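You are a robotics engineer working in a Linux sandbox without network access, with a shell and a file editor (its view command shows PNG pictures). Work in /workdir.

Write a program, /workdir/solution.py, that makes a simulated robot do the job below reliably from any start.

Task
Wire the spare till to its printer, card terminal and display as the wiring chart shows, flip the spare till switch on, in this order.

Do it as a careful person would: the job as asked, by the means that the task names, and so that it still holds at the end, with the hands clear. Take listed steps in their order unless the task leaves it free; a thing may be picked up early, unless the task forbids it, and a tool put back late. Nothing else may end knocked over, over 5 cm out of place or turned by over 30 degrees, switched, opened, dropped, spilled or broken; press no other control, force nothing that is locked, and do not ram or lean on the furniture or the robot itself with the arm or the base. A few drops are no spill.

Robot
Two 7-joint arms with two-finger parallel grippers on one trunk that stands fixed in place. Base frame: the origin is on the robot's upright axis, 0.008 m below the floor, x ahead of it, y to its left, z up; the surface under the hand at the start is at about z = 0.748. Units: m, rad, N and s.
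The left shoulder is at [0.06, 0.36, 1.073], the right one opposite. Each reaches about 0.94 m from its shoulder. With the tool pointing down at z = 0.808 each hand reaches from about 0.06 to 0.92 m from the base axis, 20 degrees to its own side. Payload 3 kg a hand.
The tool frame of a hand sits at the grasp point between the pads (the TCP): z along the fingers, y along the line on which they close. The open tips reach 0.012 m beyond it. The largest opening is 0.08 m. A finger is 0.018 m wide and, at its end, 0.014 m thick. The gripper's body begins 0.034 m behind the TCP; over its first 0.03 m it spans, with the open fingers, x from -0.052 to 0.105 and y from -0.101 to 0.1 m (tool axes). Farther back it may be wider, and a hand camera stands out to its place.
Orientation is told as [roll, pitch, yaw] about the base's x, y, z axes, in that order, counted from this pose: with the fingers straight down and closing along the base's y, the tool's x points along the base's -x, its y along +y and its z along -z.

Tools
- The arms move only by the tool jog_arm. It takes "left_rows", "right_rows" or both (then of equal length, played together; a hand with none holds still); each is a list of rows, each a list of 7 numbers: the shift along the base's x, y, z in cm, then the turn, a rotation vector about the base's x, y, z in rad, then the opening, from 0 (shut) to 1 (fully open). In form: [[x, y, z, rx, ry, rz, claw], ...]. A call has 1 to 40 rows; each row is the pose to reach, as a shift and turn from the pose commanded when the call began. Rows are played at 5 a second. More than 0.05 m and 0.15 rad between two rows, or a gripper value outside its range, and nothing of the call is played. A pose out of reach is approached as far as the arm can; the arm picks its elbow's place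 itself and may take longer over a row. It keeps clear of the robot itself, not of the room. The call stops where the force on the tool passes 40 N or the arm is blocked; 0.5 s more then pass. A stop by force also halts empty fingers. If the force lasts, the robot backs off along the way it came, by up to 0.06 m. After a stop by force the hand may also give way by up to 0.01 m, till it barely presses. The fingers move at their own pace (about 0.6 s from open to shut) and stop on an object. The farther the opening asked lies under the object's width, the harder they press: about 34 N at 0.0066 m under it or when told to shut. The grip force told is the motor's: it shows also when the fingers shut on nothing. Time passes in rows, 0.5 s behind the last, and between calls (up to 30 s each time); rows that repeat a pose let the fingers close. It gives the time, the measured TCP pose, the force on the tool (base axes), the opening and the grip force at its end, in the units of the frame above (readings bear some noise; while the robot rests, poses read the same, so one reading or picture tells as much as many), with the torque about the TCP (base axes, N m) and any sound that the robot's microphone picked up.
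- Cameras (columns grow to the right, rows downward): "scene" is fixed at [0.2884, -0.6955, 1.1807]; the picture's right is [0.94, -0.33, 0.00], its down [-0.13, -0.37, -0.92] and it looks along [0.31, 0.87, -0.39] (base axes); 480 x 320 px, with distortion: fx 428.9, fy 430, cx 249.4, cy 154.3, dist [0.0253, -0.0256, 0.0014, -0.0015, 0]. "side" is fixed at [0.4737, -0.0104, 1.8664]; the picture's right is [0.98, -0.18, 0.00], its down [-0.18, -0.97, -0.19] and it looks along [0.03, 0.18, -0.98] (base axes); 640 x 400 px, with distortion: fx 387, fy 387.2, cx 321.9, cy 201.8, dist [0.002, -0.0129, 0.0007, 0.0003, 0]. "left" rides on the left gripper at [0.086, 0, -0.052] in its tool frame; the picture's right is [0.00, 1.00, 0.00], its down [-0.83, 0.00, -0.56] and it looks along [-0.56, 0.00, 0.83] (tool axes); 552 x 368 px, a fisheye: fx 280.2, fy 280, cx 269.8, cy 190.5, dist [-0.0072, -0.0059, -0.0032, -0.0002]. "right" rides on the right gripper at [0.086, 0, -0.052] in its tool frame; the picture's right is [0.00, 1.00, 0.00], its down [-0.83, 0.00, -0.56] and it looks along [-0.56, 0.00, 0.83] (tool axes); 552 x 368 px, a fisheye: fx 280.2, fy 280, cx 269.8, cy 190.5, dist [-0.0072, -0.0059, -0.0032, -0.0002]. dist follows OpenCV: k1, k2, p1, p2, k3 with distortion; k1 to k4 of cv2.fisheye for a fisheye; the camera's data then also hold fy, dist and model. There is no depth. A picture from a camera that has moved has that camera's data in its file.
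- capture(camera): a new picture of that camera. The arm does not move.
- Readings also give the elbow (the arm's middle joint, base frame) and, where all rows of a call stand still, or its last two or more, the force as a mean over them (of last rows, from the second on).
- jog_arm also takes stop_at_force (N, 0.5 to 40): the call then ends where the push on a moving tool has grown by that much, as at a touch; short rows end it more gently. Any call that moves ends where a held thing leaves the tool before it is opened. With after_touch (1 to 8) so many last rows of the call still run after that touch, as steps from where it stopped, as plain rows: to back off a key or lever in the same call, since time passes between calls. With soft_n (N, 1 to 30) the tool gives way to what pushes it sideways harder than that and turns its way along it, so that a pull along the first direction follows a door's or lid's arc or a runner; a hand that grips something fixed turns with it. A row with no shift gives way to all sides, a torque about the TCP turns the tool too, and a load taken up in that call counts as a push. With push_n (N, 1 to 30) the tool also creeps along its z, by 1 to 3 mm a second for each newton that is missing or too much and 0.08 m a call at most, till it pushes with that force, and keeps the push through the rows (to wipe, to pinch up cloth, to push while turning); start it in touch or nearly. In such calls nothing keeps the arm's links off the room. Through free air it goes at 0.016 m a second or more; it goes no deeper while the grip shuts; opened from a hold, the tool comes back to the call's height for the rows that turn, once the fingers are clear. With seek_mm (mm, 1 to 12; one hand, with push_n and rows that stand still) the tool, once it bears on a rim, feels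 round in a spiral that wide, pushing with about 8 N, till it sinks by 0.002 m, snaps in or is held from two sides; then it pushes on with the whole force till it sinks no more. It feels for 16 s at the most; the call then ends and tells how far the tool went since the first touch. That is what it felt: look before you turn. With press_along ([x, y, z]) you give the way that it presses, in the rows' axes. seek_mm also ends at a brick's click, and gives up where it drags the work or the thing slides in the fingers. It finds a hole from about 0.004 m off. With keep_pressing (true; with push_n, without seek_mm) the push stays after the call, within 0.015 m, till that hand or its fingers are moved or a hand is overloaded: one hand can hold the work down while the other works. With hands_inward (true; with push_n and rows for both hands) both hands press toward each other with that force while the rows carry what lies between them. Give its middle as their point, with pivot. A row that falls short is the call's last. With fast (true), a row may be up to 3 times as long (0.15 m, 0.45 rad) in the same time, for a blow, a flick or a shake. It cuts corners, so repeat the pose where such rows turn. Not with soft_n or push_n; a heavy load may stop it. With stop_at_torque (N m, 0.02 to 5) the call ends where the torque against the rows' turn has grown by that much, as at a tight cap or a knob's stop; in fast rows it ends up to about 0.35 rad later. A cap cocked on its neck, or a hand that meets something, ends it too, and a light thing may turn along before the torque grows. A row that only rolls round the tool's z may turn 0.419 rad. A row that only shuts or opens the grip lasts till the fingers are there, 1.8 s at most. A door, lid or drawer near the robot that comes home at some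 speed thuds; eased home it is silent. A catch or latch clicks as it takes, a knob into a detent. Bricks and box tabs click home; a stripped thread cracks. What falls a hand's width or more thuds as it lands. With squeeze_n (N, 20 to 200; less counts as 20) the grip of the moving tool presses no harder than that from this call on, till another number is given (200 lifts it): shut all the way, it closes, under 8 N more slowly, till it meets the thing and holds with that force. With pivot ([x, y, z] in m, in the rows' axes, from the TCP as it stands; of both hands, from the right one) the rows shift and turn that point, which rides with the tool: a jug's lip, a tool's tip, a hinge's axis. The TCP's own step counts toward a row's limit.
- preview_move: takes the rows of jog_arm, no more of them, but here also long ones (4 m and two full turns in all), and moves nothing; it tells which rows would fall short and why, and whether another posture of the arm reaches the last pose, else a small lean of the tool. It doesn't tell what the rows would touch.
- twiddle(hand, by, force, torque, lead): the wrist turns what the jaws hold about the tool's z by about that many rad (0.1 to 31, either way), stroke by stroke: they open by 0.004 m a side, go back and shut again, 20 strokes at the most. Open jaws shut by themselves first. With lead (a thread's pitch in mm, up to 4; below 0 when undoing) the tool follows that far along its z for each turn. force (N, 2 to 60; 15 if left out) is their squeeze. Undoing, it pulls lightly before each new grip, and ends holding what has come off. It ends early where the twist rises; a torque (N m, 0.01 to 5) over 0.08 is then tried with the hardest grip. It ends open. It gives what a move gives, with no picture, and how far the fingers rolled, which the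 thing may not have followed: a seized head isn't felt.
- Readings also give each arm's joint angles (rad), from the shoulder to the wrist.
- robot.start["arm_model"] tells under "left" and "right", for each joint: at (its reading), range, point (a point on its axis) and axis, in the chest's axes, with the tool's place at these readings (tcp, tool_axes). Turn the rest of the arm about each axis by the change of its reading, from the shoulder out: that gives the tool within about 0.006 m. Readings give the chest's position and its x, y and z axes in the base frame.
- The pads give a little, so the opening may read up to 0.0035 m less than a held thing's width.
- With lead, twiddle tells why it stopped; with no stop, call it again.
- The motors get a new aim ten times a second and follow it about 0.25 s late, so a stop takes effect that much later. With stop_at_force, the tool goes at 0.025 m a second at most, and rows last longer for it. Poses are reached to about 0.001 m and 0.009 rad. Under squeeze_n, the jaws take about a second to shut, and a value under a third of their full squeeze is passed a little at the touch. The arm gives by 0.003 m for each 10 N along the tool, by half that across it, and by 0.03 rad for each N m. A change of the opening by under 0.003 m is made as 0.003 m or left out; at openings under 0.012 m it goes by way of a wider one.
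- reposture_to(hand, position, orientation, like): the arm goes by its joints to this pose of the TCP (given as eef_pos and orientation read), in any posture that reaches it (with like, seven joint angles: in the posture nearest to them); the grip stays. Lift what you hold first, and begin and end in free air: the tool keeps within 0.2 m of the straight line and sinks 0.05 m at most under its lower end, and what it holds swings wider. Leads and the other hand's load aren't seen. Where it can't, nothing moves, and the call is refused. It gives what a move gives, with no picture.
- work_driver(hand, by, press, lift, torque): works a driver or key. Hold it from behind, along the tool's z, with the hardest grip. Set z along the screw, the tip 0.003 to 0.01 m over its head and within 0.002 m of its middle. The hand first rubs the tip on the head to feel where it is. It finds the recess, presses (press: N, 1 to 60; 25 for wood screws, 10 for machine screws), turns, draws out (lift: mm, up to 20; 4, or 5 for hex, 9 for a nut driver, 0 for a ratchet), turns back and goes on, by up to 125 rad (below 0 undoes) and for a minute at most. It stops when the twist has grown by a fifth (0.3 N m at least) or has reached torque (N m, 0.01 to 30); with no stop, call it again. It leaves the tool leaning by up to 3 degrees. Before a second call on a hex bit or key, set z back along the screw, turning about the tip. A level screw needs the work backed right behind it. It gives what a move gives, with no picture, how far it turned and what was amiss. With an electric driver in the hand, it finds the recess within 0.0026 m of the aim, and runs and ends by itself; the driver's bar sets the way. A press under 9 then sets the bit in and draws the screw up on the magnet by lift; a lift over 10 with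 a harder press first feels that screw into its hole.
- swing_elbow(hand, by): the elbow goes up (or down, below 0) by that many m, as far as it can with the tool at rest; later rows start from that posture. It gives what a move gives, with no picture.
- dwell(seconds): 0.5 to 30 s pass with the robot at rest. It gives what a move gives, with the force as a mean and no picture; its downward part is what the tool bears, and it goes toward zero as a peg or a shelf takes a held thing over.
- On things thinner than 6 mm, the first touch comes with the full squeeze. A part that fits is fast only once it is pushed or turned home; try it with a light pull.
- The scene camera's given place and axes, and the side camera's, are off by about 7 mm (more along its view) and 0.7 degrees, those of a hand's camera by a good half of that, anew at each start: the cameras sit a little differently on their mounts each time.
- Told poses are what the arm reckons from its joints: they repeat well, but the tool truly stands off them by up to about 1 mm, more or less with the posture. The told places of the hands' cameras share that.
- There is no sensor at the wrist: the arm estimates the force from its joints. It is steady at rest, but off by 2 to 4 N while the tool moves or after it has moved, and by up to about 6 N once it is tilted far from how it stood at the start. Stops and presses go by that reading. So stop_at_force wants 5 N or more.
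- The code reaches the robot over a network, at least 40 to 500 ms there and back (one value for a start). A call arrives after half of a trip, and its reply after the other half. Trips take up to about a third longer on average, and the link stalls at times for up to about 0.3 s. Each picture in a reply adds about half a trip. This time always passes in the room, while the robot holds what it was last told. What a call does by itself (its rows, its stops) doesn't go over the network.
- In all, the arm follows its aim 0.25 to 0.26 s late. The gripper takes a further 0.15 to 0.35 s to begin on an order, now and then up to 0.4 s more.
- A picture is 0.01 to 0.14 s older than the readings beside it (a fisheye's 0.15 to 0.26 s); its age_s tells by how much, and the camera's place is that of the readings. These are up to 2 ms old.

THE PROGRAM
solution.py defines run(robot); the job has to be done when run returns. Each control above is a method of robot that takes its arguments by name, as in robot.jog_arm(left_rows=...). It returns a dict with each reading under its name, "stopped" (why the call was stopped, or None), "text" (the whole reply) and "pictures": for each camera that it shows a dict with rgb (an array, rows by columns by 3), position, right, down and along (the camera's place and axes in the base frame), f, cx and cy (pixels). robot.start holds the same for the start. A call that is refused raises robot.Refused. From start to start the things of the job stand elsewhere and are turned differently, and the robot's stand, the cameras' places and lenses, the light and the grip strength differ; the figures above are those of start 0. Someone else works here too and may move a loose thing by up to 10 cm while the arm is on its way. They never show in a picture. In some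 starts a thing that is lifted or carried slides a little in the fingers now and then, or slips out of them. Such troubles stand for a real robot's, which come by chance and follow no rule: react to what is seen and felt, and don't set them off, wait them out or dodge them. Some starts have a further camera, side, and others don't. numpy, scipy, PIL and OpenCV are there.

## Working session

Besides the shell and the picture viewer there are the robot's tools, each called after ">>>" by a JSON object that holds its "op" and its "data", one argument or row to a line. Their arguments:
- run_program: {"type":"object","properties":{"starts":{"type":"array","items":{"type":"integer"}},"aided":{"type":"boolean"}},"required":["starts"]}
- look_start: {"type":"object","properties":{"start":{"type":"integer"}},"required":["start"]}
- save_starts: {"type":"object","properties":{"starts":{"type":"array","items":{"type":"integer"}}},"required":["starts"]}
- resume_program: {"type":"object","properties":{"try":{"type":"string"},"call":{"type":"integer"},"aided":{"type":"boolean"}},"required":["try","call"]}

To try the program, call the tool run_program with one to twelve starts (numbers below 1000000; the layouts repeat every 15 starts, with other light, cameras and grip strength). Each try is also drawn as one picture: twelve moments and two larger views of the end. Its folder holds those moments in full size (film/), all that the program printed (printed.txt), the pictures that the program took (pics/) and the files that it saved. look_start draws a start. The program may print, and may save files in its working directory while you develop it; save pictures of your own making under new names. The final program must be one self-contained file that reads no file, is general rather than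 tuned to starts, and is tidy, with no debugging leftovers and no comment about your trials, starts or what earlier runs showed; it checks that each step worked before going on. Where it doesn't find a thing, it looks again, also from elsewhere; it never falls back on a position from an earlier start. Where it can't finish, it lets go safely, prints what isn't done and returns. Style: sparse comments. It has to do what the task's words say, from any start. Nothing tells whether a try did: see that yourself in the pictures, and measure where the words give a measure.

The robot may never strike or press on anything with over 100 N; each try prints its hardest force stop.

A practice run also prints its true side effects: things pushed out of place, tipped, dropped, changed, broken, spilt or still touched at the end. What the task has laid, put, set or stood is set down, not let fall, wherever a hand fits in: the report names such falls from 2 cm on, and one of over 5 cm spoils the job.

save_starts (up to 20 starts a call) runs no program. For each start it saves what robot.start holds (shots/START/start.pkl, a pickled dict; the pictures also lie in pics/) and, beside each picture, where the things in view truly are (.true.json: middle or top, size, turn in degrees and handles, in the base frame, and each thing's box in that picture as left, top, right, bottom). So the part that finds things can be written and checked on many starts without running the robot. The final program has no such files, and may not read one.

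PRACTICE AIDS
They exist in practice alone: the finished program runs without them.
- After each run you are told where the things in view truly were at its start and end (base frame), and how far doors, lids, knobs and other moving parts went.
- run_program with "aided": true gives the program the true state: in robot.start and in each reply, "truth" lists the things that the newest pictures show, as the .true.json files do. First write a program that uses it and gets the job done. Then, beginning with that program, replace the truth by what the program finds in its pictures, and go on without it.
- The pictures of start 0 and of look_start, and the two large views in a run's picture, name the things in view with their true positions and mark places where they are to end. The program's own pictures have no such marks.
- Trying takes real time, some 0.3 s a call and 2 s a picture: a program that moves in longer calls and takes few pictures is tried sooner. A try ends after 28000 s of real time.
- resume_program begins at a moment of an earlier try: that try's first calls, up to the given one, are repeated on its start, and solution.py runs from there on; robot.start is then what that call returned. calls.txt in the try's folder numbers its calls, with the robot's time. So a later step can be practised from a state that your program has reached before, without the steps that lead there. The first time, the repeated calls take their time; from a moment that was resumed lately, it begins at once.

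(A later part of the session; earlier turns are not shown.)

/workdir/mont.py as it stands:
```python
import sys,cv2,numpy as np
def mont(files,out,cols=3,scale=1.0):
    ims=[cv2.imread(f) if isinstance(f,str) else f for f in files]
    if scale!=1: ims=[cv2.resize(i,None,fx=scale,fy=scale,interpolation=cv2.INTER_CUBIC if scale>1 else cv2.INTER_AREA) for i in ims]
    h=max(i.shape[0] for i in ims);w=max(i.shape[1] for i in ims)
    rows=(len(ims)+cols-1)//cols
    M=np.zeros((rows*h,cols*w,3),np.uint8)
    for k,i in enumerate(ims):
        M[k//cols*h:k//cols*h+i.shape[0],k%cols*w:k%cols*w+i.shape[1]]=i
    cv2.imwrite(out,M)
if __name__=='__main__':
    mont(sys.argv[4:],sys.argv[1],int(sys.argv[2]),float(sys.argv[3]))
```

View /workdir/start0/pics/000_scene.png

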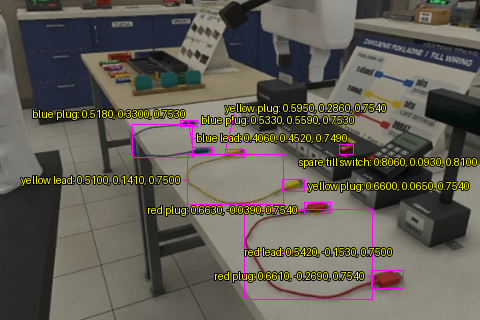

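```bash
cd /workdir && cat > t0.py <<'E'
import pickle,glob,numpy as np,cv2
from mont import mont
ims=[]
for s in range(15):
    L=pickle.load(open(glob.glob(f'runs/00[45]_start{s}/log.pkl')[0],'rb'))
    ims.append(L[0]['rgb'][::-1,::-1,::-1][0:260,60:552].copy())
    cv2.putText(ims[-1],str(s),(5,25),0,0.9,(0,255,0),2)
mont(ims,'v/a.png',4)
L=pickle.load(open('runs/004_start0/log.pkl','rb'))
for i,q in enumerate(L): print(i,q['side'],q['p'],q['w'])
mont([q['rgb'][::-1,::-1,::-1] for q in L],'v/b.png',4,0.85)
print(L[0]['truth'])
E
python3 t0.py; ls runs runs/006_start0; cat runs/006_start0/printed.txt | head -60
```

```text
0 left [0.45   0.3297 1.08  ] 0.0799
1 right [ 0.449  -0.25    1.0803] 0.0799
2 left [0.5596 0.3805 0.8997] 0.0799
3 left [0.6397 0.3797 0.88  ] 0.0799
4 left [0.6401 0.2003 0.88  ] 0.0799
5 left [0.6966 0.2232 0.8276] 0.0799
6 left [0.6557 0.263  0.8331] 0.0799
7 left [0.656  0.1832 0.8336] 0.0799
8 left [0.6963 0.2227 0.8335] 0.0799
9 left [0.69   0.4532 0.8283] 0.0799
10 right [ 0.5603 -0.2802  0.8999] 0.0799
11 right [ 0.6397 -0.2794  0.88  ] 0.0799
12 right [ 0.6394 -0.0993  0.8802] 0.0799
13 right [0.6962 0.143  0.8279] 0.0799
14 right [0.6659 0.1726 0.8325] 0.0799
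15 right [0.6656 0.0935 0.8318] 0.0799
16 right [0.7055 0.1328 0.832 ] 0.0799
17 right [ 0.6996 -0.0569  0.8272] 0.0799
18 right [ 0.6998 -0.187   0.8272] 0.0799
[{'name': 'blue lead', 'centre': [0.406, 0.452, 0.749], 'corners': [[0.509, 0.561, 0.753], [0.393, 0.551, 0.751], [0.361, 0.377, 0.747], [0.494, 0.331, 0.753]], 'top_z': 0.753}, {'name': 'blue plug', 'centre': [0.533, 0.559, 0.753], 'size': [0.017, 0.011, 0.053], 'yaw': -94.0, 'tilt': 90, 'foot_top_z': [0.748, 0.759]}, {'name': 'blue plug', 'centre': [0.518, 0.33, 0.753], 'size': [0.017, 0.011, 0.053], 'yaw': -94.0, 'tilt': 90, 'foot_top_z': [0.748, 0.759]}, {'name': 'yellow lead', 'centre': [0.51, 0.141, 0.75], 'corners': [[0.634, 0.057, 0.754], [0.569, 0.278, 0.754], [0.461, 0.226, 0.75], [0.509, 0.042, 0.75]], 'top_z': 0.754}, {'name': 'yellow plug', 'centre': [0.595, 0.286, 0.754], 'size': [0.015, 0.013, 0.057], 'yaw': -74.0, 'tilt': 90, 'foot_top_z': [0.748, 0.761]}, {'name': 'yellow plug', 'centre': [0.66, 0.065, 0.754], 'size': [0.015, 0.013, 0.057], 'yaw': -74.0, 'tilt': 90, 'foot_top_z': [0.748, 0.761]}, {'name': 'red lead', 'centre': [0.542, -0.153, 0.75], 'corners': [[0.638, -0.038, 0.754], [0.527, -0.052, 0.75], [0.501, -0.231, 0.75], [0.637, -0.268, 0.754]], 'top_z': 0.754}, {'name': 'red plug', 'centre': [0.663, -0.039, 0.754], 'size': [0.021, 0.012, 0.053], 'yaw': -90.0, 'tilt': 90, 'foot_top_z': [0.748, 0.76]}, {'name': 'red plug', 'centre': [0.661, -0.269, 0.754], 'size': [0.021, 0.012, 0.053], 'yaw': -90.0, 'tilt': 90, 'foot_top_z': [0.748, 0.76]}, {'name': 'spare till switch', 'centre': [0.806, 0.093, 0.81], 'handles': [[0.805, 0.092, 0.815]], 'moves': 'turns', 'axis': [-0.11, 0.99, 0.0], 'pivot': [0.806, 0.093, 0.808], 'now': -12.0, 'shut_open': [-12.0, 12.0]}]
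runs:
002_start0
003_start0
004_start0
004_start1
004_start2
004_start3
004_start4
004_start5
004_start6
004_start7
005_start10
005_start11
005_start12
005_start13
005_start14
005_start8
005_start9
006_start0
007_start0

runs/006_start0:
calls.txt
film
film.png
log.pkl
pics
printed.txt
solution.py
[{'name': 'blue plug', 'centre': [0.533, 0.559, 0.753], 'size': [0.017, 0.011, 0.053], 'yaw': -94.0, 'tilt': 90, 'foot_top_z': [0.748, 0.759]}, {'name': 'blue plug', 'centre': [0.518, 0.33, 0.753], 'size': [0.017, 0.011, 0.053], 'yaw': -94.0, 'tilt': 90, 'foot_top_z': [0.748, 0.759]}]
grip 0.0162 33.5 [-2.3  0.2 -0.4] []
lift 0.0162 [-0.7 -0.2 -1.6] []
pre [-0.1 -0.6  0.1] [] [{'name': 'blue plug', 'centre': [0.656, 0.448, 0.784], 'size': [0.017, 0.011, 0.053], 'yaw': -84.0, 'tilt': 90, 'foot_top_z': [0.778, 0.789]}, {'name': 'blue plug', 'centre': [0.518, 0.33, 0.753], 'size': [0.017, 0.011, 0.053], 'yaw': -94.0, 'tilt': 90, 'foot_top_z': [0.748, 0.759]}]
-10.0 [-9.8  0.2 -0.3] [ 0.  -0.5  0.1] [-0.1, 0.16, -0.04] []
-8.5 [-8.6 -0.3 -0. ] [-0.2  0.5  0.9] [-0.16, 0.15, -0.04] []
-7.0 [-7.9 -0.   0.1] [-3.8 -1.3  1.4] [-0.11, 0.11, -0.01] []
-5.5 [-6.8  0.  -0. ] [-6.  -0.4  0.9] [-0.13, 0.02, 0.01] []
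-4.0 [-6.4  0.1  0.1] [-8.7 -0.9  1.5] [-0.09, 0.01, 0.02] []
-2.5 [-5.6  0.3  0.3] [-11.1  -2.1   1.9] [-0.05, 0.03, 0.02] []
-1.0 [-4.5  0.1  0.2] [-11.6  -0.8   2.1] [-0.11, 0.14, 0.01] []
0.5 [-2.6  0.3 -0.1] [-10.   -0.7   0.6] [-0.06, 0.14, 0.0] []
2.0 [-2.1  0.3 -0. ] [-14.6  -0.8   2.3] [-0.07, 0.13, -0.01] []
3.5 [0.2 0.4 0.4] [-11.4  -0.8   1.5] [-0.09, 0.04, -0.04] ['heard: snap']
5.0 [0.2 0.4 0.4] [-14.6  -0.3   2.3] [-0.09, 0.02, -0.04] []
open [0.2 0.4 0.4] [-0.8 -0.3 -1.5] []
[array([-17.6, 270.3,  -0.2]), array([-206.7,  165.7,  -31.2])]
[{'name': 'blue plug', 'centre': [0.518, 0.329, 0.753], 'size': [0.017, 0.011, 0.053], 'yaw': -92.0, 'tilt': 90, 'foot_top_z': [0.748, 0.759]}]
grip 0.0162 34.2 [-1.2 -1.1 -0.3] []
lift 0.0162 [-0.8 -1.  -1.6] []
pre [-1.1  0.4 -2.6] [] [{'name': 'blue plug', 'centre': [0.695, 0.453, 0.784], 'size': [0.017, 0.011, 0.053], 'yaw': -84.0, 'tilt': 90, 'foot_top_z': [0.778, 0.79]}, {'name': 'blue plug', 'centre': [0.68, 0.23, 0.784], 'size': [0.017, 0.011, 0.053], 'yaw': -84.0, 'tilt': 90, 'foot_top_z': [0.779, 0.79]}]
STOP stopped in row 5 (left hand): it sank and bears again, or is held from two sides; the commanded pose is now the measured one
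seek [0.3 0.7 0.3] [-2.3 -1.7 -1.8] ['the left tool went since the first touch: [0.0066, 0.0008, 0.0003]', 'heard: snap', 'stopped in row 5 (left hand): it sank and bears again, or is held from two sides; the commanded pose is now the measured one']
open [ 0.2  0.8 -0.6] [-2.2 -1.9 -0.4] []
[array([-17.6, 270.3,  -0.2]), array([-17.8,  50.1,  -0.2])]
[{'name': 'yellow plug', 'centre': [0.595, 0.286, 0.754], 'size': [0.015, 0.013, 0.057], 'yaw': -74.0, 'tilt': 90, 'foot_top_z': [0.748, 0.761]}, {'name': 'yellow plug', 'centre': [0.66, 0.065, 0.754], 'size': [0.015, 0.013, 0.057], 'yaw': -74.0, 'tilt': 90, 'foot_top_z': [0.748, 0.761]}]
grip 0.0143 33.6 [-1.5  0.2 -0.3] []
lift 0.0143 [ 0.7 -0.5 -1. ] []
pre [-0.4 -1.  -0.4] [] [{'name': 'yellow plug', 'centre': [0.688, 0.13, 0.784], 'size': [0.015, 0.013, 0.057], 'yaw': -84.0, 'tilt': 90, 'foot_top_z': [0.777, 0.791]}, {'name': 'yellow plug', 'centre': [0.66, 0.065, 0.754], 'size': [0.015, 0.013, 0.057], 'yaw': -72.0, 'tilt': 90, 'foot_top_z': [0.748, 0.761]}]
-14.0 [-13.6   0.4  -0.8] [-0.1 -1.3 -0.4] [0.12, 0.13, 0.07] []
-12.5 [-12.5  -0.1  -0.5] [-1.2 -1.3 -1.3] [0.11, 0.04, 0.1] []
-11.0 [-10.3   0.1  -0.8] [-1.4 -1.4 -2.1] [0.13, 0.1, 0.15] []
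-9.5 [-9.8  0.1 -0.8] [-2.6  0.2 -1.8] [0.05, 0.13, 0.15] []
-8.0 [-8.4  0.  -0.8] [-5.  -0.1 -1.6] [0.05, 0.03, 0.13] []
-6.5 [-8.2  0.3 -0.7] [-7.7  0.  -1.2] [0.09, 0.01, 0.15] []
-5.0 [-6.   0.2 -1. ] [-6.5  0.8 -1.4] [0.07, -0.07, 0.13] []
-3.5 [-4.9  0.2 -0.8] [-8.8  1.  -0.2] [0.03, 0.01, 0.09] []
-2.0 [-4.8  0.  -0.7] [-11.6   2.4   0.7] [0.01, 0.01, 0.11] []
-0.5 [-4.2 -0.  -0.6] [-15.    1.8   1.3] [0.03, -0.02, 0.09] []
1.0 [-1.9 -0.1 -0.7] [-12.4   1.9   0.5] [0.03, -0.07, 0.08] []
2.5 [ 0.7  0.3 -0.7] [-10.3   1.    0.7] [0.08, -0.06, 0.07] ['heard: snap']
4.0 [ 0.8  0.3 -0.7] [-15.5   2.1   2.3] [0.07, -0.05, 0.08] []
5.5 [ 0.9  0.2 -0.7] [-18.7   1.9   3. ] [0.1, -0.05, 0.09] []
open [ 0.9  0.2 -0.7] [-1.  -1.1 -1.2] []
[array([-15.3, -49.8,  -0.2]), array([ -93.3, -111.9,  -30.2])]
[{'name': 'yellow plug', 'centre': [0.66, 0.065, 0.754], 'size': [0.015, 0.013, 0.057], 'yaw': -72.0, 'tilt': 90, 'foot_top_z': [0.748, 0.761]}]
grip 0.0143 34.2 [-0.2 -1.7 -1.1] []
lift 0.0143 [-0.5 -1.6 -2.6] []
pre [ 0.3 -1.7 -1.6] [] [{'name': 'yellow plug', 'centre': [0.731, 0.135, 0.784], 'size': [0.015, 0.013, 0.057], 'yaw': -84.0, 'tilt': 90, 'foot_top_z': [0.777, 0.791]}, {'name': 'yellow plug', 'centre': [0.706, -0.049, 0.784], 'size': [0.015, 0.013, 0.057], 'yaw': -84.0, 'tilt': 90, 'foot_top_z': [0.777, 0.79]}]
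STOP stopped in row 5 (left hand): it sank and bears again, or is held from two sides; the commanded pose is now the measured one
seek [1.1 0.1 0.2] [ 0.7 -1.1 -1.4] ['the left tool went since the first touch: [0.0093, 0.001, 0.0007]', 'heard: snap', 'stopped in row 5 (left hand): it sank and bears again, or is held from two sides; the commanded pose is now the measured one']
open [1.1 0.1 0.2] [ 1.  -1.4 -1.3] []
[array([-15.3, -49.8,  -0.2]), array([ -15.3, -229.8,   -0.2])]
[{'name': 'red plug', 'centre': [0.663, -0.039, 0.754], 'size': [0.021, 0.012, 0.053], 'yaw': -90.0, 'tilt': 90, 'foot_top_z': [0.748, 0.76]}, {'name': 'red plug', 'centre': [0.661, -0.269, 0.754], 'size': [0.021, 0.012, 0.053], 'yaw': -90.0, 'tilt': 90, 'foot_top_z': [0.748, 0.76]}]
grip 0.02 33.9 [ 0.3  0.7 -0.6] []
lift 0.02 [ 1.   0.3 -3.1] []
pre [ 2.1 -2.7 -1.7] [] [{'name': 'red plug', 'centre': [0.695, 0.08, 0.784], 'size': [0.021, 0.012, 0.053], 'yaw': -84.0, 'tilt': 90, 'foot_top_z': [0.778, 0.79]}, {'name': 'red plug', 'centre': [0.662, -0.264, 0.754], 'size': [0.021, 0.012, 0.053], 'yaw': -115.0, 'tilt': 90, 'foot_top_z': [0.748, 0.76]}]
-10.0 [-10.   -1.   -0.5] [-0.2 -3.1 -2.3] [-0.1, 0.03, -0.07] []
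-8.5 [-8.9 -0.8  0.3] [-2.1 -3.8 -1.8] [-0.07, 0.11, -0.11] []
-7.0 [-8.5 -0.3  0.3] [-4.7 -3.8 -1.1] [-0.02, 0.07, -0.06] []
```

View /workdir/v/a.png

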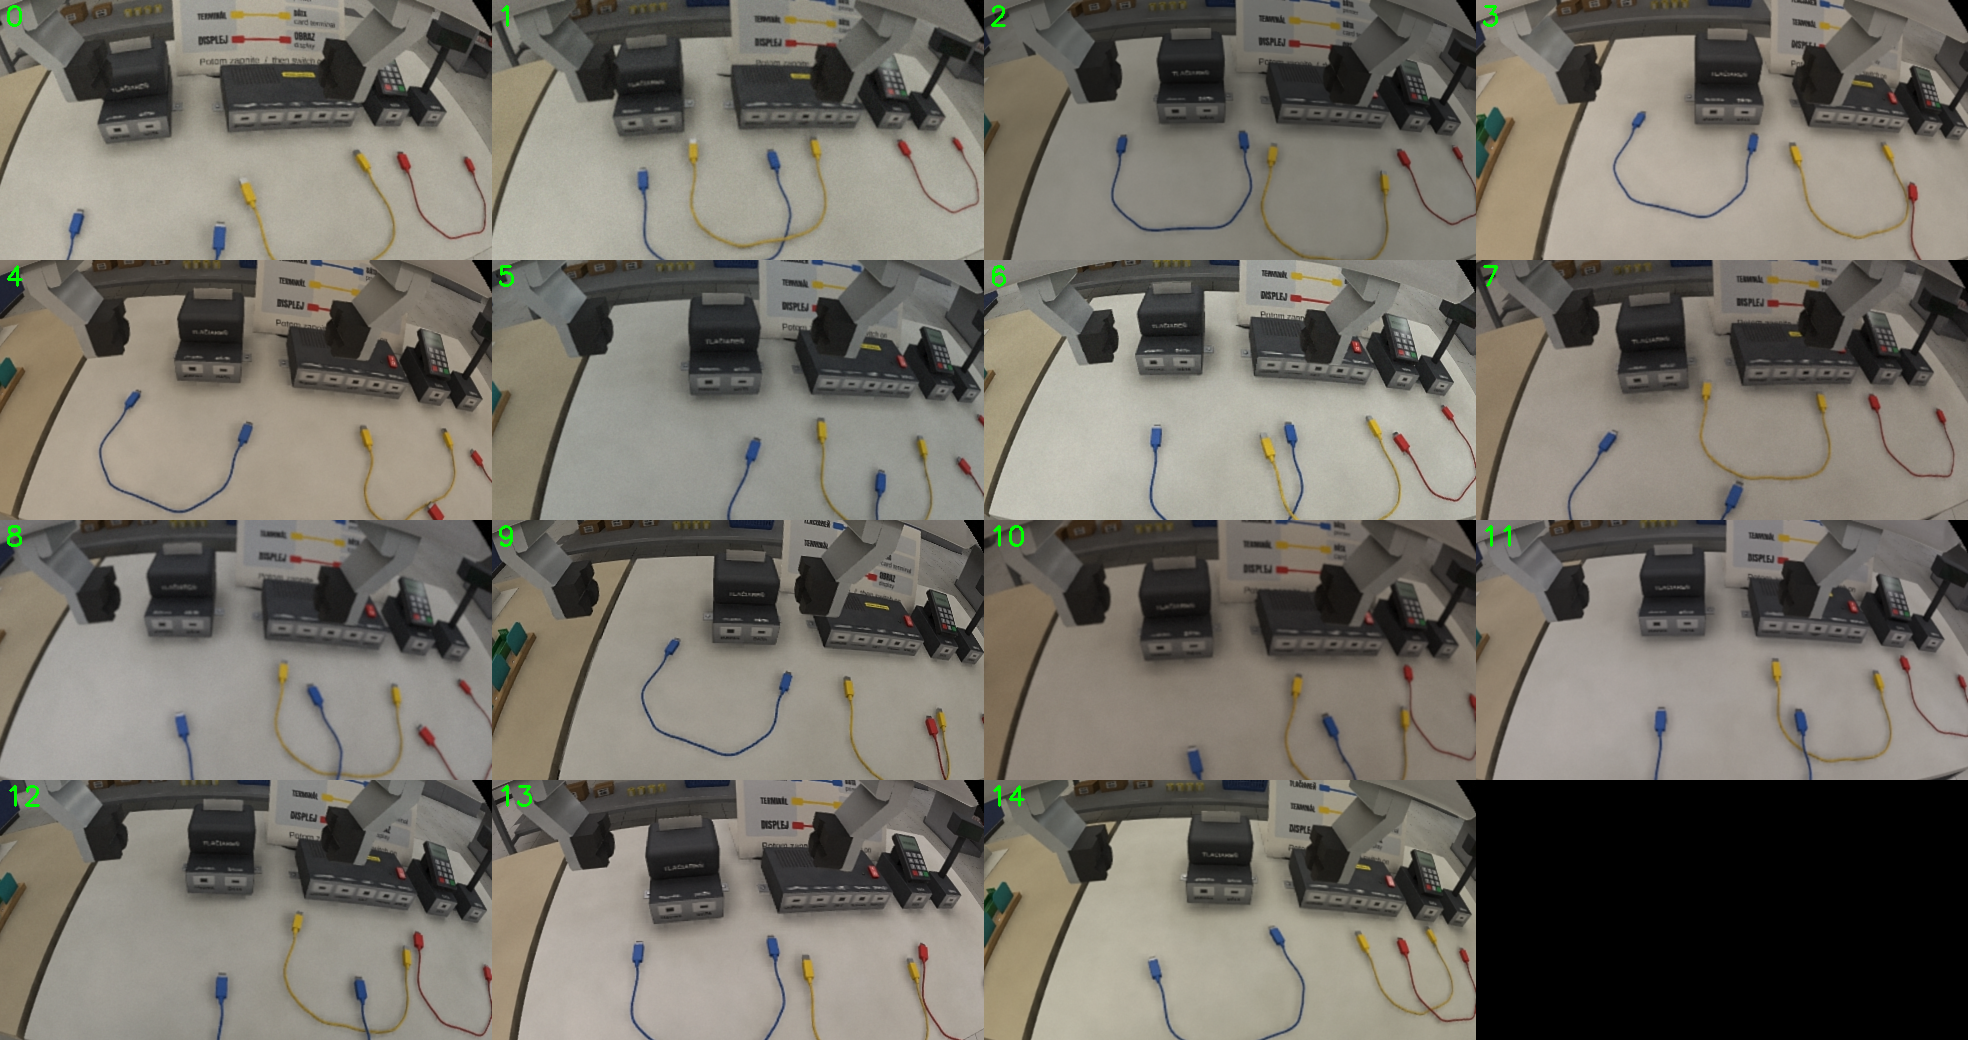

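View /workdir/v/b.png

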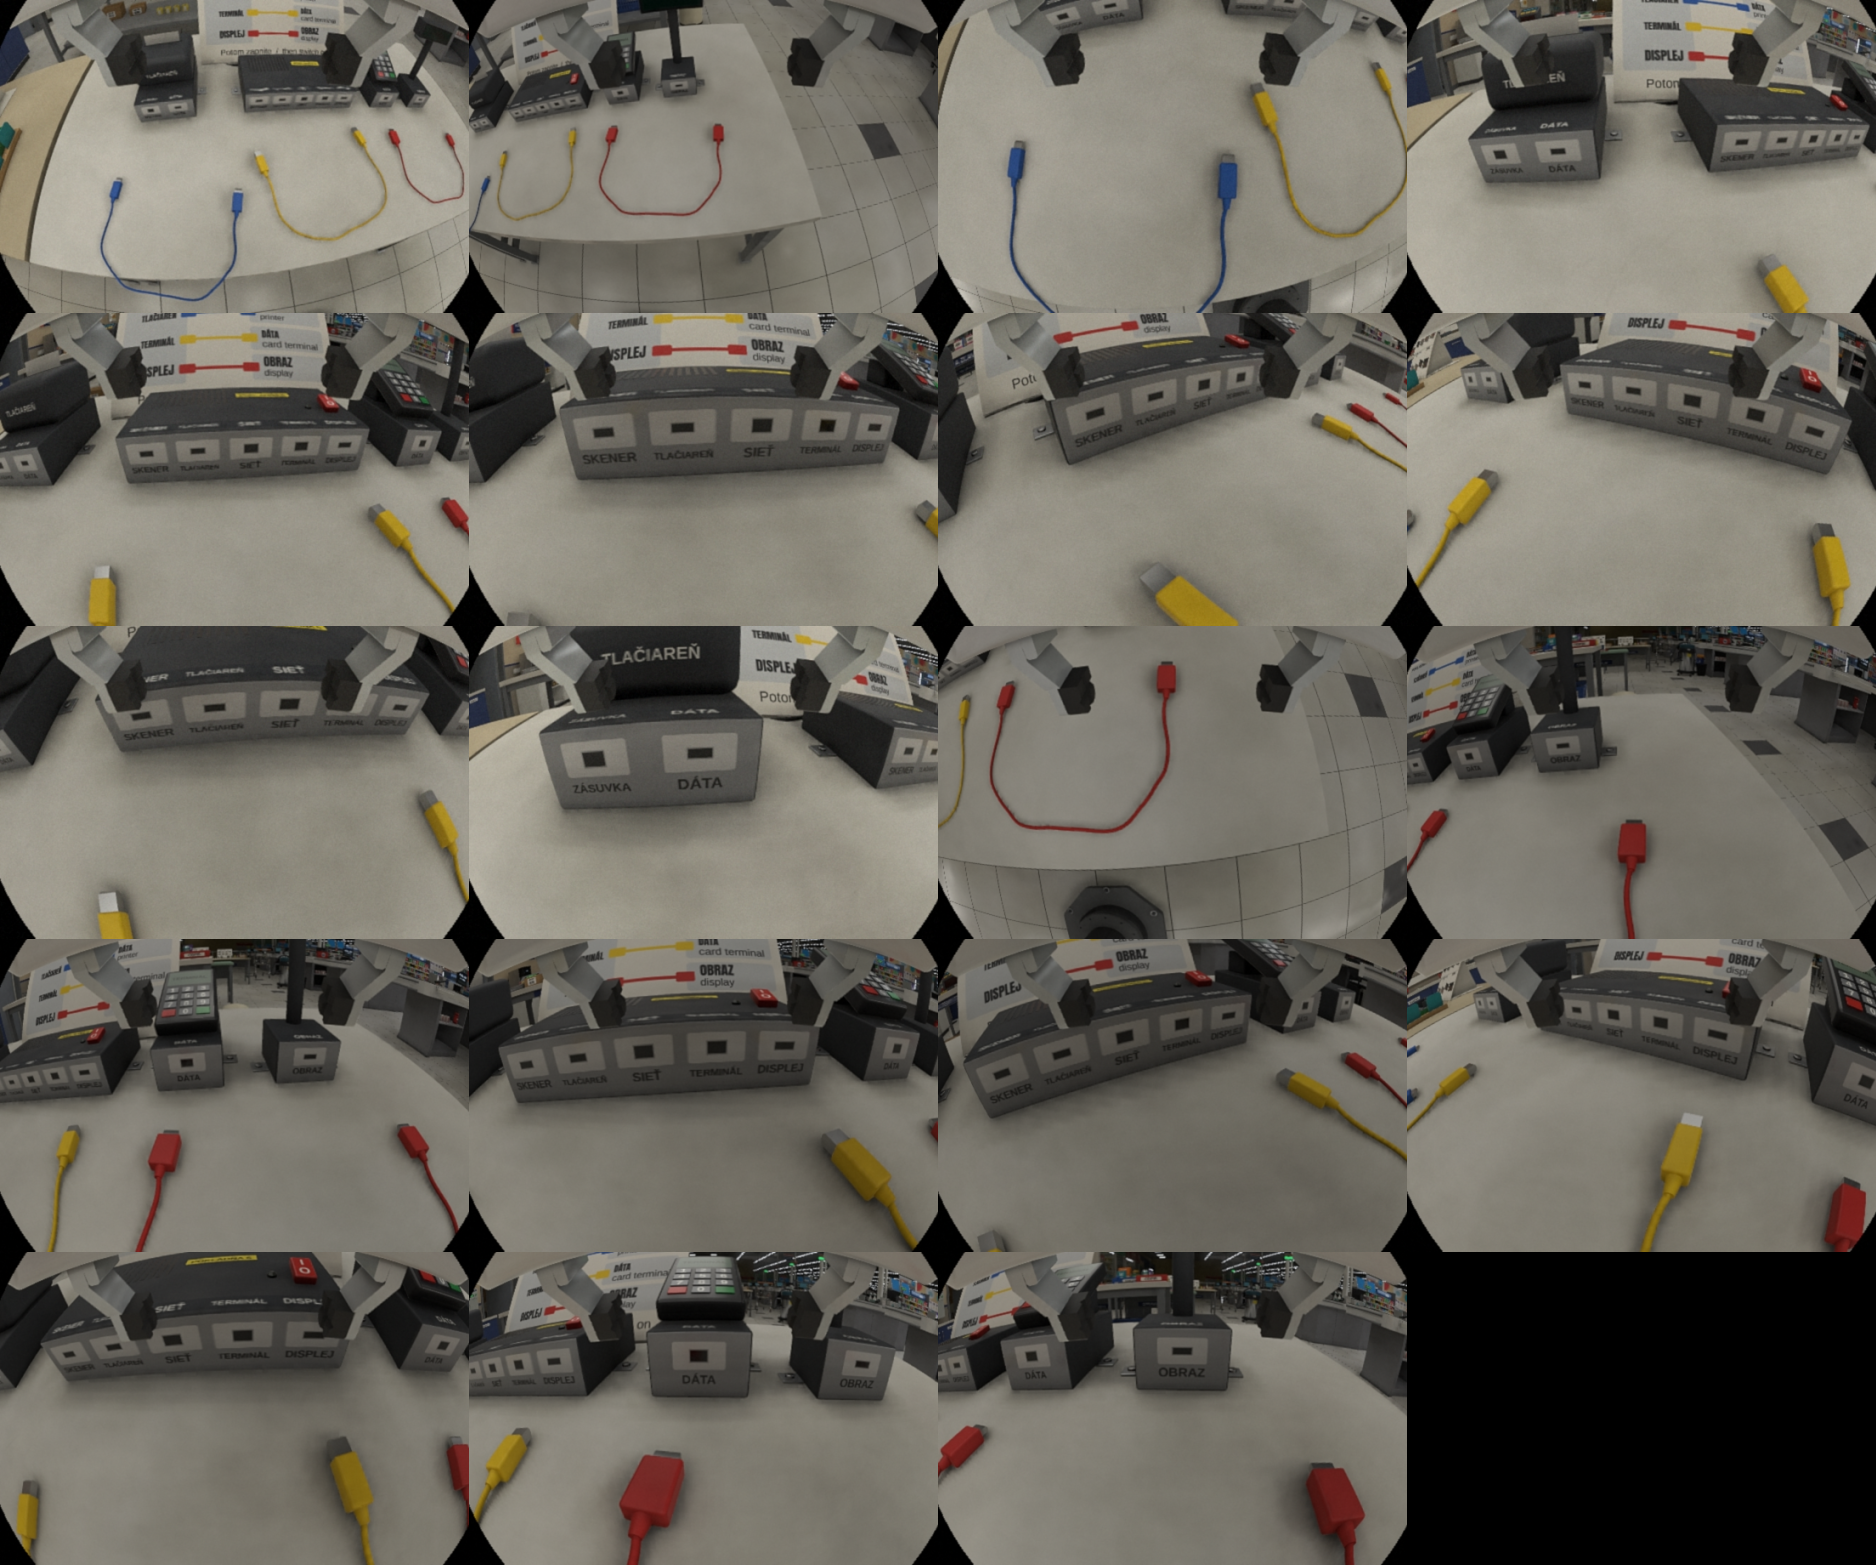

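```bash
cd /workdir && cat > t0.py <<'E'
import pickle,glob,numpy as np,cv2
from mont import mont
L=pickle.load(open('runs/006_start0/log.pkl','rb'))
print(len(L))
idx=[i+k for i in(0,18,36) for k in(1,2,4,5,6,8)]
mont([L[i]['rgb'][::-1,::-1,::-1][:260,110:440].copy() for i in idx],'v/b.png',6,1)
E
python3 t0.py; sed -n 30,100p runs/006_start0/solution.py
```

```text
56
        return q
LOG=[]
np.set_printoptions(precision=1,suppress=True,linewidth=170)
DIM={'blue':(.017,.011,.009,.0005),'yellow':(.015,.013,.013,-.0015),'red':(.021,.012,.009,.0005)}
def extra(r): return [l for l in r['text'].split('\n') if not l.startswith(('left','right','chest','time'))]
def run(robot):
    L,R=Arm(robot,'left'),Arm(robot,'right')
    o=np.array([.741,.1861,.7842]); yaw=.1058; tz=o[2]-.036
    Rr=Rot.from_euler('z',yaw).as_matrix(); n=Rr[:,0]; up=np.array([0,0,1.]); T=0.25
    R.go([0.5,-0.35,1.0],rot())
    k=0
    for col,A,ys in[('blue',L,(.27,.05)),('yellow',L,(-.05,-.23)),('red',R,(-.1,-.37))]:
        if A is R: L.go([0.5,0.4,1.0],rot())
        w,h,tip,off=DIM[col]
        for j,y in enumerate(ys):
            A.go(o+Rr@[-.22,np.mean(ys)+.05,.2],rot()); q=A.pic()
            P=sorted([t for t in q['truth'] if t['name']==col+' plug' and t['centre'][2]<tz+.02],key=lambda t:-t['centre'][1]); print(P)
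            t=P[0]; a=np.radians(t['yaw']+90); d=np.array([np.cos(a),np.sin(a),0])
            c=np.array(t['centre'])+d*off; c[2]=tz+h/2
            g=c-d*.004; g[2]=tz+.015
            A.go(g+up*.03,rot(a,T),claw=(w+.016)/.08,hold=1); A.pic()
            A.go(g,stop_at_force=8); A.pic()
            r=A.go(claw=0,hold=2); print('grip',A.w,r[A.side+'_grip_force'],A.f,extra(r)); A.pic()
            r=A.go(g+up*.03,step=.01,hold=1); A.pic(); print('lift',A.w,A.f,extra(r))
            rel=Rr@Rot.from_euler('z',-a).apply(g-c)
            seat=o+Rr@[-.017,y,0]+rel
            r=A.go(seat-n*(tip+.03),rot(yaw,T),step=.015,hold=1); q=A.pic(); print('pre',A.f,extra(r),[t for t in q['truth'] if t['name']==col+' plug'])
            r=A.go(seat-n*(tip+.003),step=.015,hold=1); A.pic()
            if j==0:
                for s in np.arange(-tip-.001,.006,.0015):
                    r=A.go(seat+n*s,hold=2); print(round(s*1e3,1),(A.p-seat)@Rr*1e3,A.f@Rr,r[A.side+'_moment'],extra(r))
                    if A.f@n<-28: break
            else:
                r=A.go(hold=4,push_n=26,seek_mm=3,press_along=[float(x) for x in n]); print('seek',(A.p-seat)@Rr*1e3,A.f@Rr,extra(r))
                A.cp=A.p.copy()
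            A.pic()
            r=A.go(claw=(w+.012)/.08,hold=2); print('open',(A.p-seat)@Rr*1e3,A.f@Rr,extra(r))
            r=A.go(A.cp+up*.03-n*.01,step=.015,hold=1); q=A.pic(); print([(np.array(t['centre'])-o)@Rr*1e3 for t in q['truth'] if t['name']==col+' plug'])
    A=R
    s=o+Rr@[.055+.009,-.1,.031+.012]
    A.go(A.cp+up*.06); A.go(s+up*.03,rot(yaw,0.0),claw=0); A.pic()
    r=A.go(s-up*.01,step=.003,stop_at_force=12); print('sw',(A.p-s)@Rr*1e3,A.f,extra(r))
    A.go(s+up*.03,claw=1,hold=1);A.pic()
    robot.capture(camera='side')
    pickle.dump(LOG,open('log.pkl','wb'))
```

View /workdir/v/b.png

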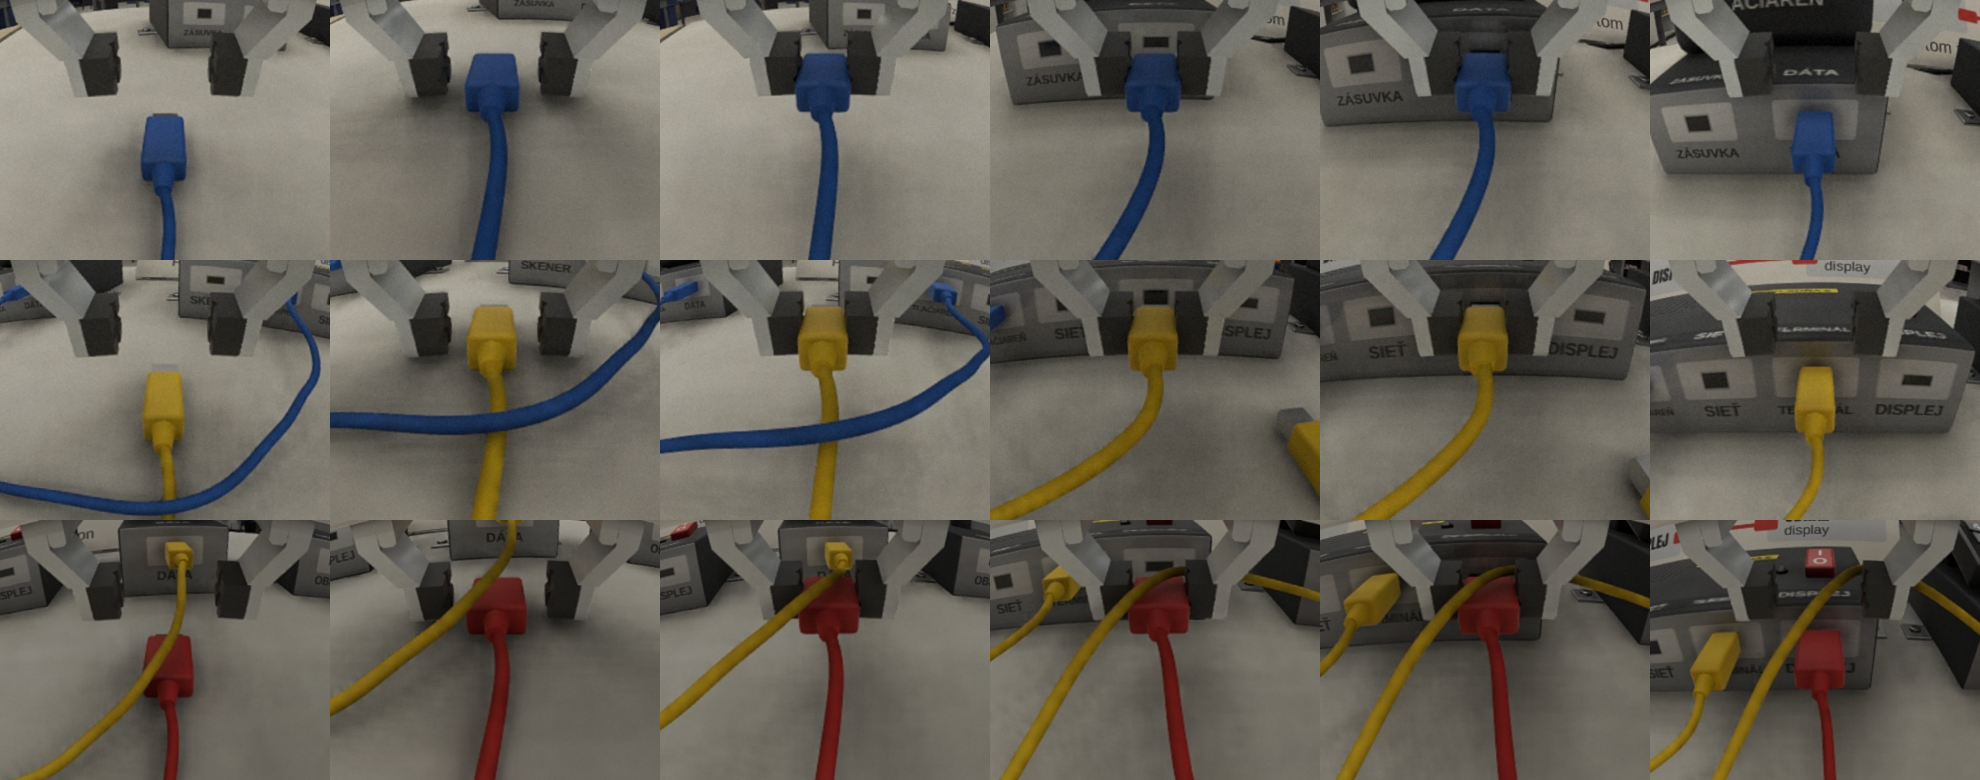

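```bash
cd /workdir && head -8 runs/007_start0/printed.txt | cut -c1-600; sed -n 30,70p runs/005_start8/solution.py; grep -n "table" runs/007_start0/printed.txt | cut -c1-400; python3 - <<'E'
import pickle
s=pickle.load(open('/workdir/shots/3/start.pkl','rb'))
print([k for k in s]); q=s['pictures']['left']; print({k:v for k,v in q.items() if k!='rgb'}); print(s['arm_model']['left'])
E
```

```text
[ 0.8 -0.4  1.1] [] ['stopped', 'text', 'time', 'chest position', 'chest axes', 'truth', 'pictures']
{'stopped': None, 'text': 'right hand would fall short: row 2 (row 2: the arm is stretched; short by 0.299 m and 0.0 rad; no clear posture reaches the last pose from here)', 'right hand would fall short': 'row 2 (row 2: the arm is stretched; short by 0.299 m and 0.0 rad; no clear posture reaches the last pose from here)', 'pictures': {}}
{'stopped': None, 'text': 'every row is in reach', 'every row is in reach': '', 'pictures': {}}
[ 401.8 -450.  1149.7]
body 0 [-17.7  20.2 -20.4] [-0.3  0.1  1. ] [-0.28, 0.15, -0.04]
body 0.25 [-11.3  20.  -20.7] [-1.5 -0.9 -0.6] [0.04, 0.25, -0.07]
sw 6.0 [ 0.5 -0.   5.6] [-1.7  0.6 -0.5] [] [-12.0]
sw 4.5 [0.5 0.3 4.1] [-1.7  0.2 -1.2] [] [-12.0]
        return q
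LOG=[]
def run(robot):
    L,R=Arm(robot,'left'),Arm(robot,'right')
    sw=[t for t in robot.start['truth'] if 'switch' in t['name']][0]
    piv=np.array(sw['pivot']); tz=piv[2]-0.060
    L.go([0.45,0.33,1.08],rot(),hold=1); L.pic()
    R.go([0.45,-0.25,1.08],rot(),hold=1); R.pic()
    for A,ys,sg in((L,[0.38,0.2],1),(R,[-0.28,-0.1],-1)):
        A.go([0.56,ys[0],0.90],rot(0,-0.4),hold=1); A.pic()
        for y in ys:
            A.go([0.64,y,0.88],rot(0,0.4),hold=1); A.pic()
        c=np.array([piv[0]-0.06,piv[1]+0.09+0.04*sg,tz+0.035])
        for d,yaw,t,ro in [((-0.05,0,0.045),0,0.45,0),((-0.09,0.04,0.05),-0.5,0.3,0),((-0.09,-0.04,0.05),0.5,0.3,0),((-0.05,0,0.05),0,0.0,0)]:
            A.go(c+d,rot(yaw,t,ro),hold=2); A.pic()
        for y in ([0.36] if sg>0 else [-0.14,-0.27]):
            A.go([0.69,piv[1]+y,tz+0.08],rot(0,0.45),hold=2); A.pic()
        A.go([0.55,0.33*sg,0.95],rot())
    pickle.dump(LOG,open('log.pkl','wb'))
21:table [ 0.9 -0.3 -1.3] [-0.3 -1.   0.2] ["stopped in row 10 (left hand): the force on the tool changed by as much as was asked; the commanded pose now lies on the row's line, as far along as t"]
48:table [ 0.7 -0.9 -1. ] [-0.5 -0.6  0.2] ["stopped in row 10 (left hand): the force on the tool changed by as much as was asked; the commanded pose now lies on the row's line, as far along as t"]
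['stopped', 'text', 'time', 'left_eef_pos', 'left_orientation', 'left_wrist_force', 'left_moment', 'left_gripper_width', 'left_grip_force', 'left_joint angles', 'left_elbow', 'right_eef_pos', 'right_orientation', 'right_wrist_force', 'right_moment', 'right_gripper_width', 'right_grip_force', 'right_joint angles', 'right_elbow', 'chest position', 'chest axes', 'pictures', 'arm_model']
{'position': array([0.5476, 0.2766, 1.2007]), 'right': array([4.e-04, 1.e+00, 4.e-04]), 'down': array([ 8.268e-01, -7.000e-04,  5.626e-01]), 'along': array([ 5.626e-01,  1.000e-04, -8.268e-01]), 'f': 280.2, 'cx': 269.8, 'cy': 190.5, 'fy': 280.0, 'dist': array([-0.0072, -0.0059, -0.0032, -0.0002]), 'model': 'fisheye', 'age_s': 0.194}
{'at': [0.07959, 0.05515, 0.0665, 1.80083, -0.00419, 1.28526, 0.14678], 'range': [[-2.86234, 2.86234], [-1.72788, 1.72788], [-2.86234, 2.86234], [0.10472, 3.03687], [-2.86234, 2.86234], [-0.57596, 3.12414], [-3.64774, 2.07694]], 'point': [[0.06, 0.36, 0.0], [0.06, 0.36, 0.0], [0.0774, 0.3586, 0.3155], [0.1589, 0.3466, 0.311], [0.5464, 0.2895, 0.2821], [0.5464, 0.2895, 0.2821], [0.6335, 0.2766, 0.1752]], 'axis': [[0.0, 0.0, -1.0], [0.0796, 0.9968, 0.0], [-0.055, 0.0044, -0.9985], [0.1456, 0.9893, -0.0037], [-0.9493, 0.1407, 0.2813], [0.1467, 0.9892, 0.0003], [-0.0004, -0.0002, 1.0]], 'slides': [False, False, False, False, False, False, False], 'tcp': [0.6335, 0.2766, 0.0752], 'tool_axes': [[-1.0, 0.0004, -0.0004], [0.0004, 1.0, 0.0002], [0.0004, 0.0002, -1.0]]}
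```

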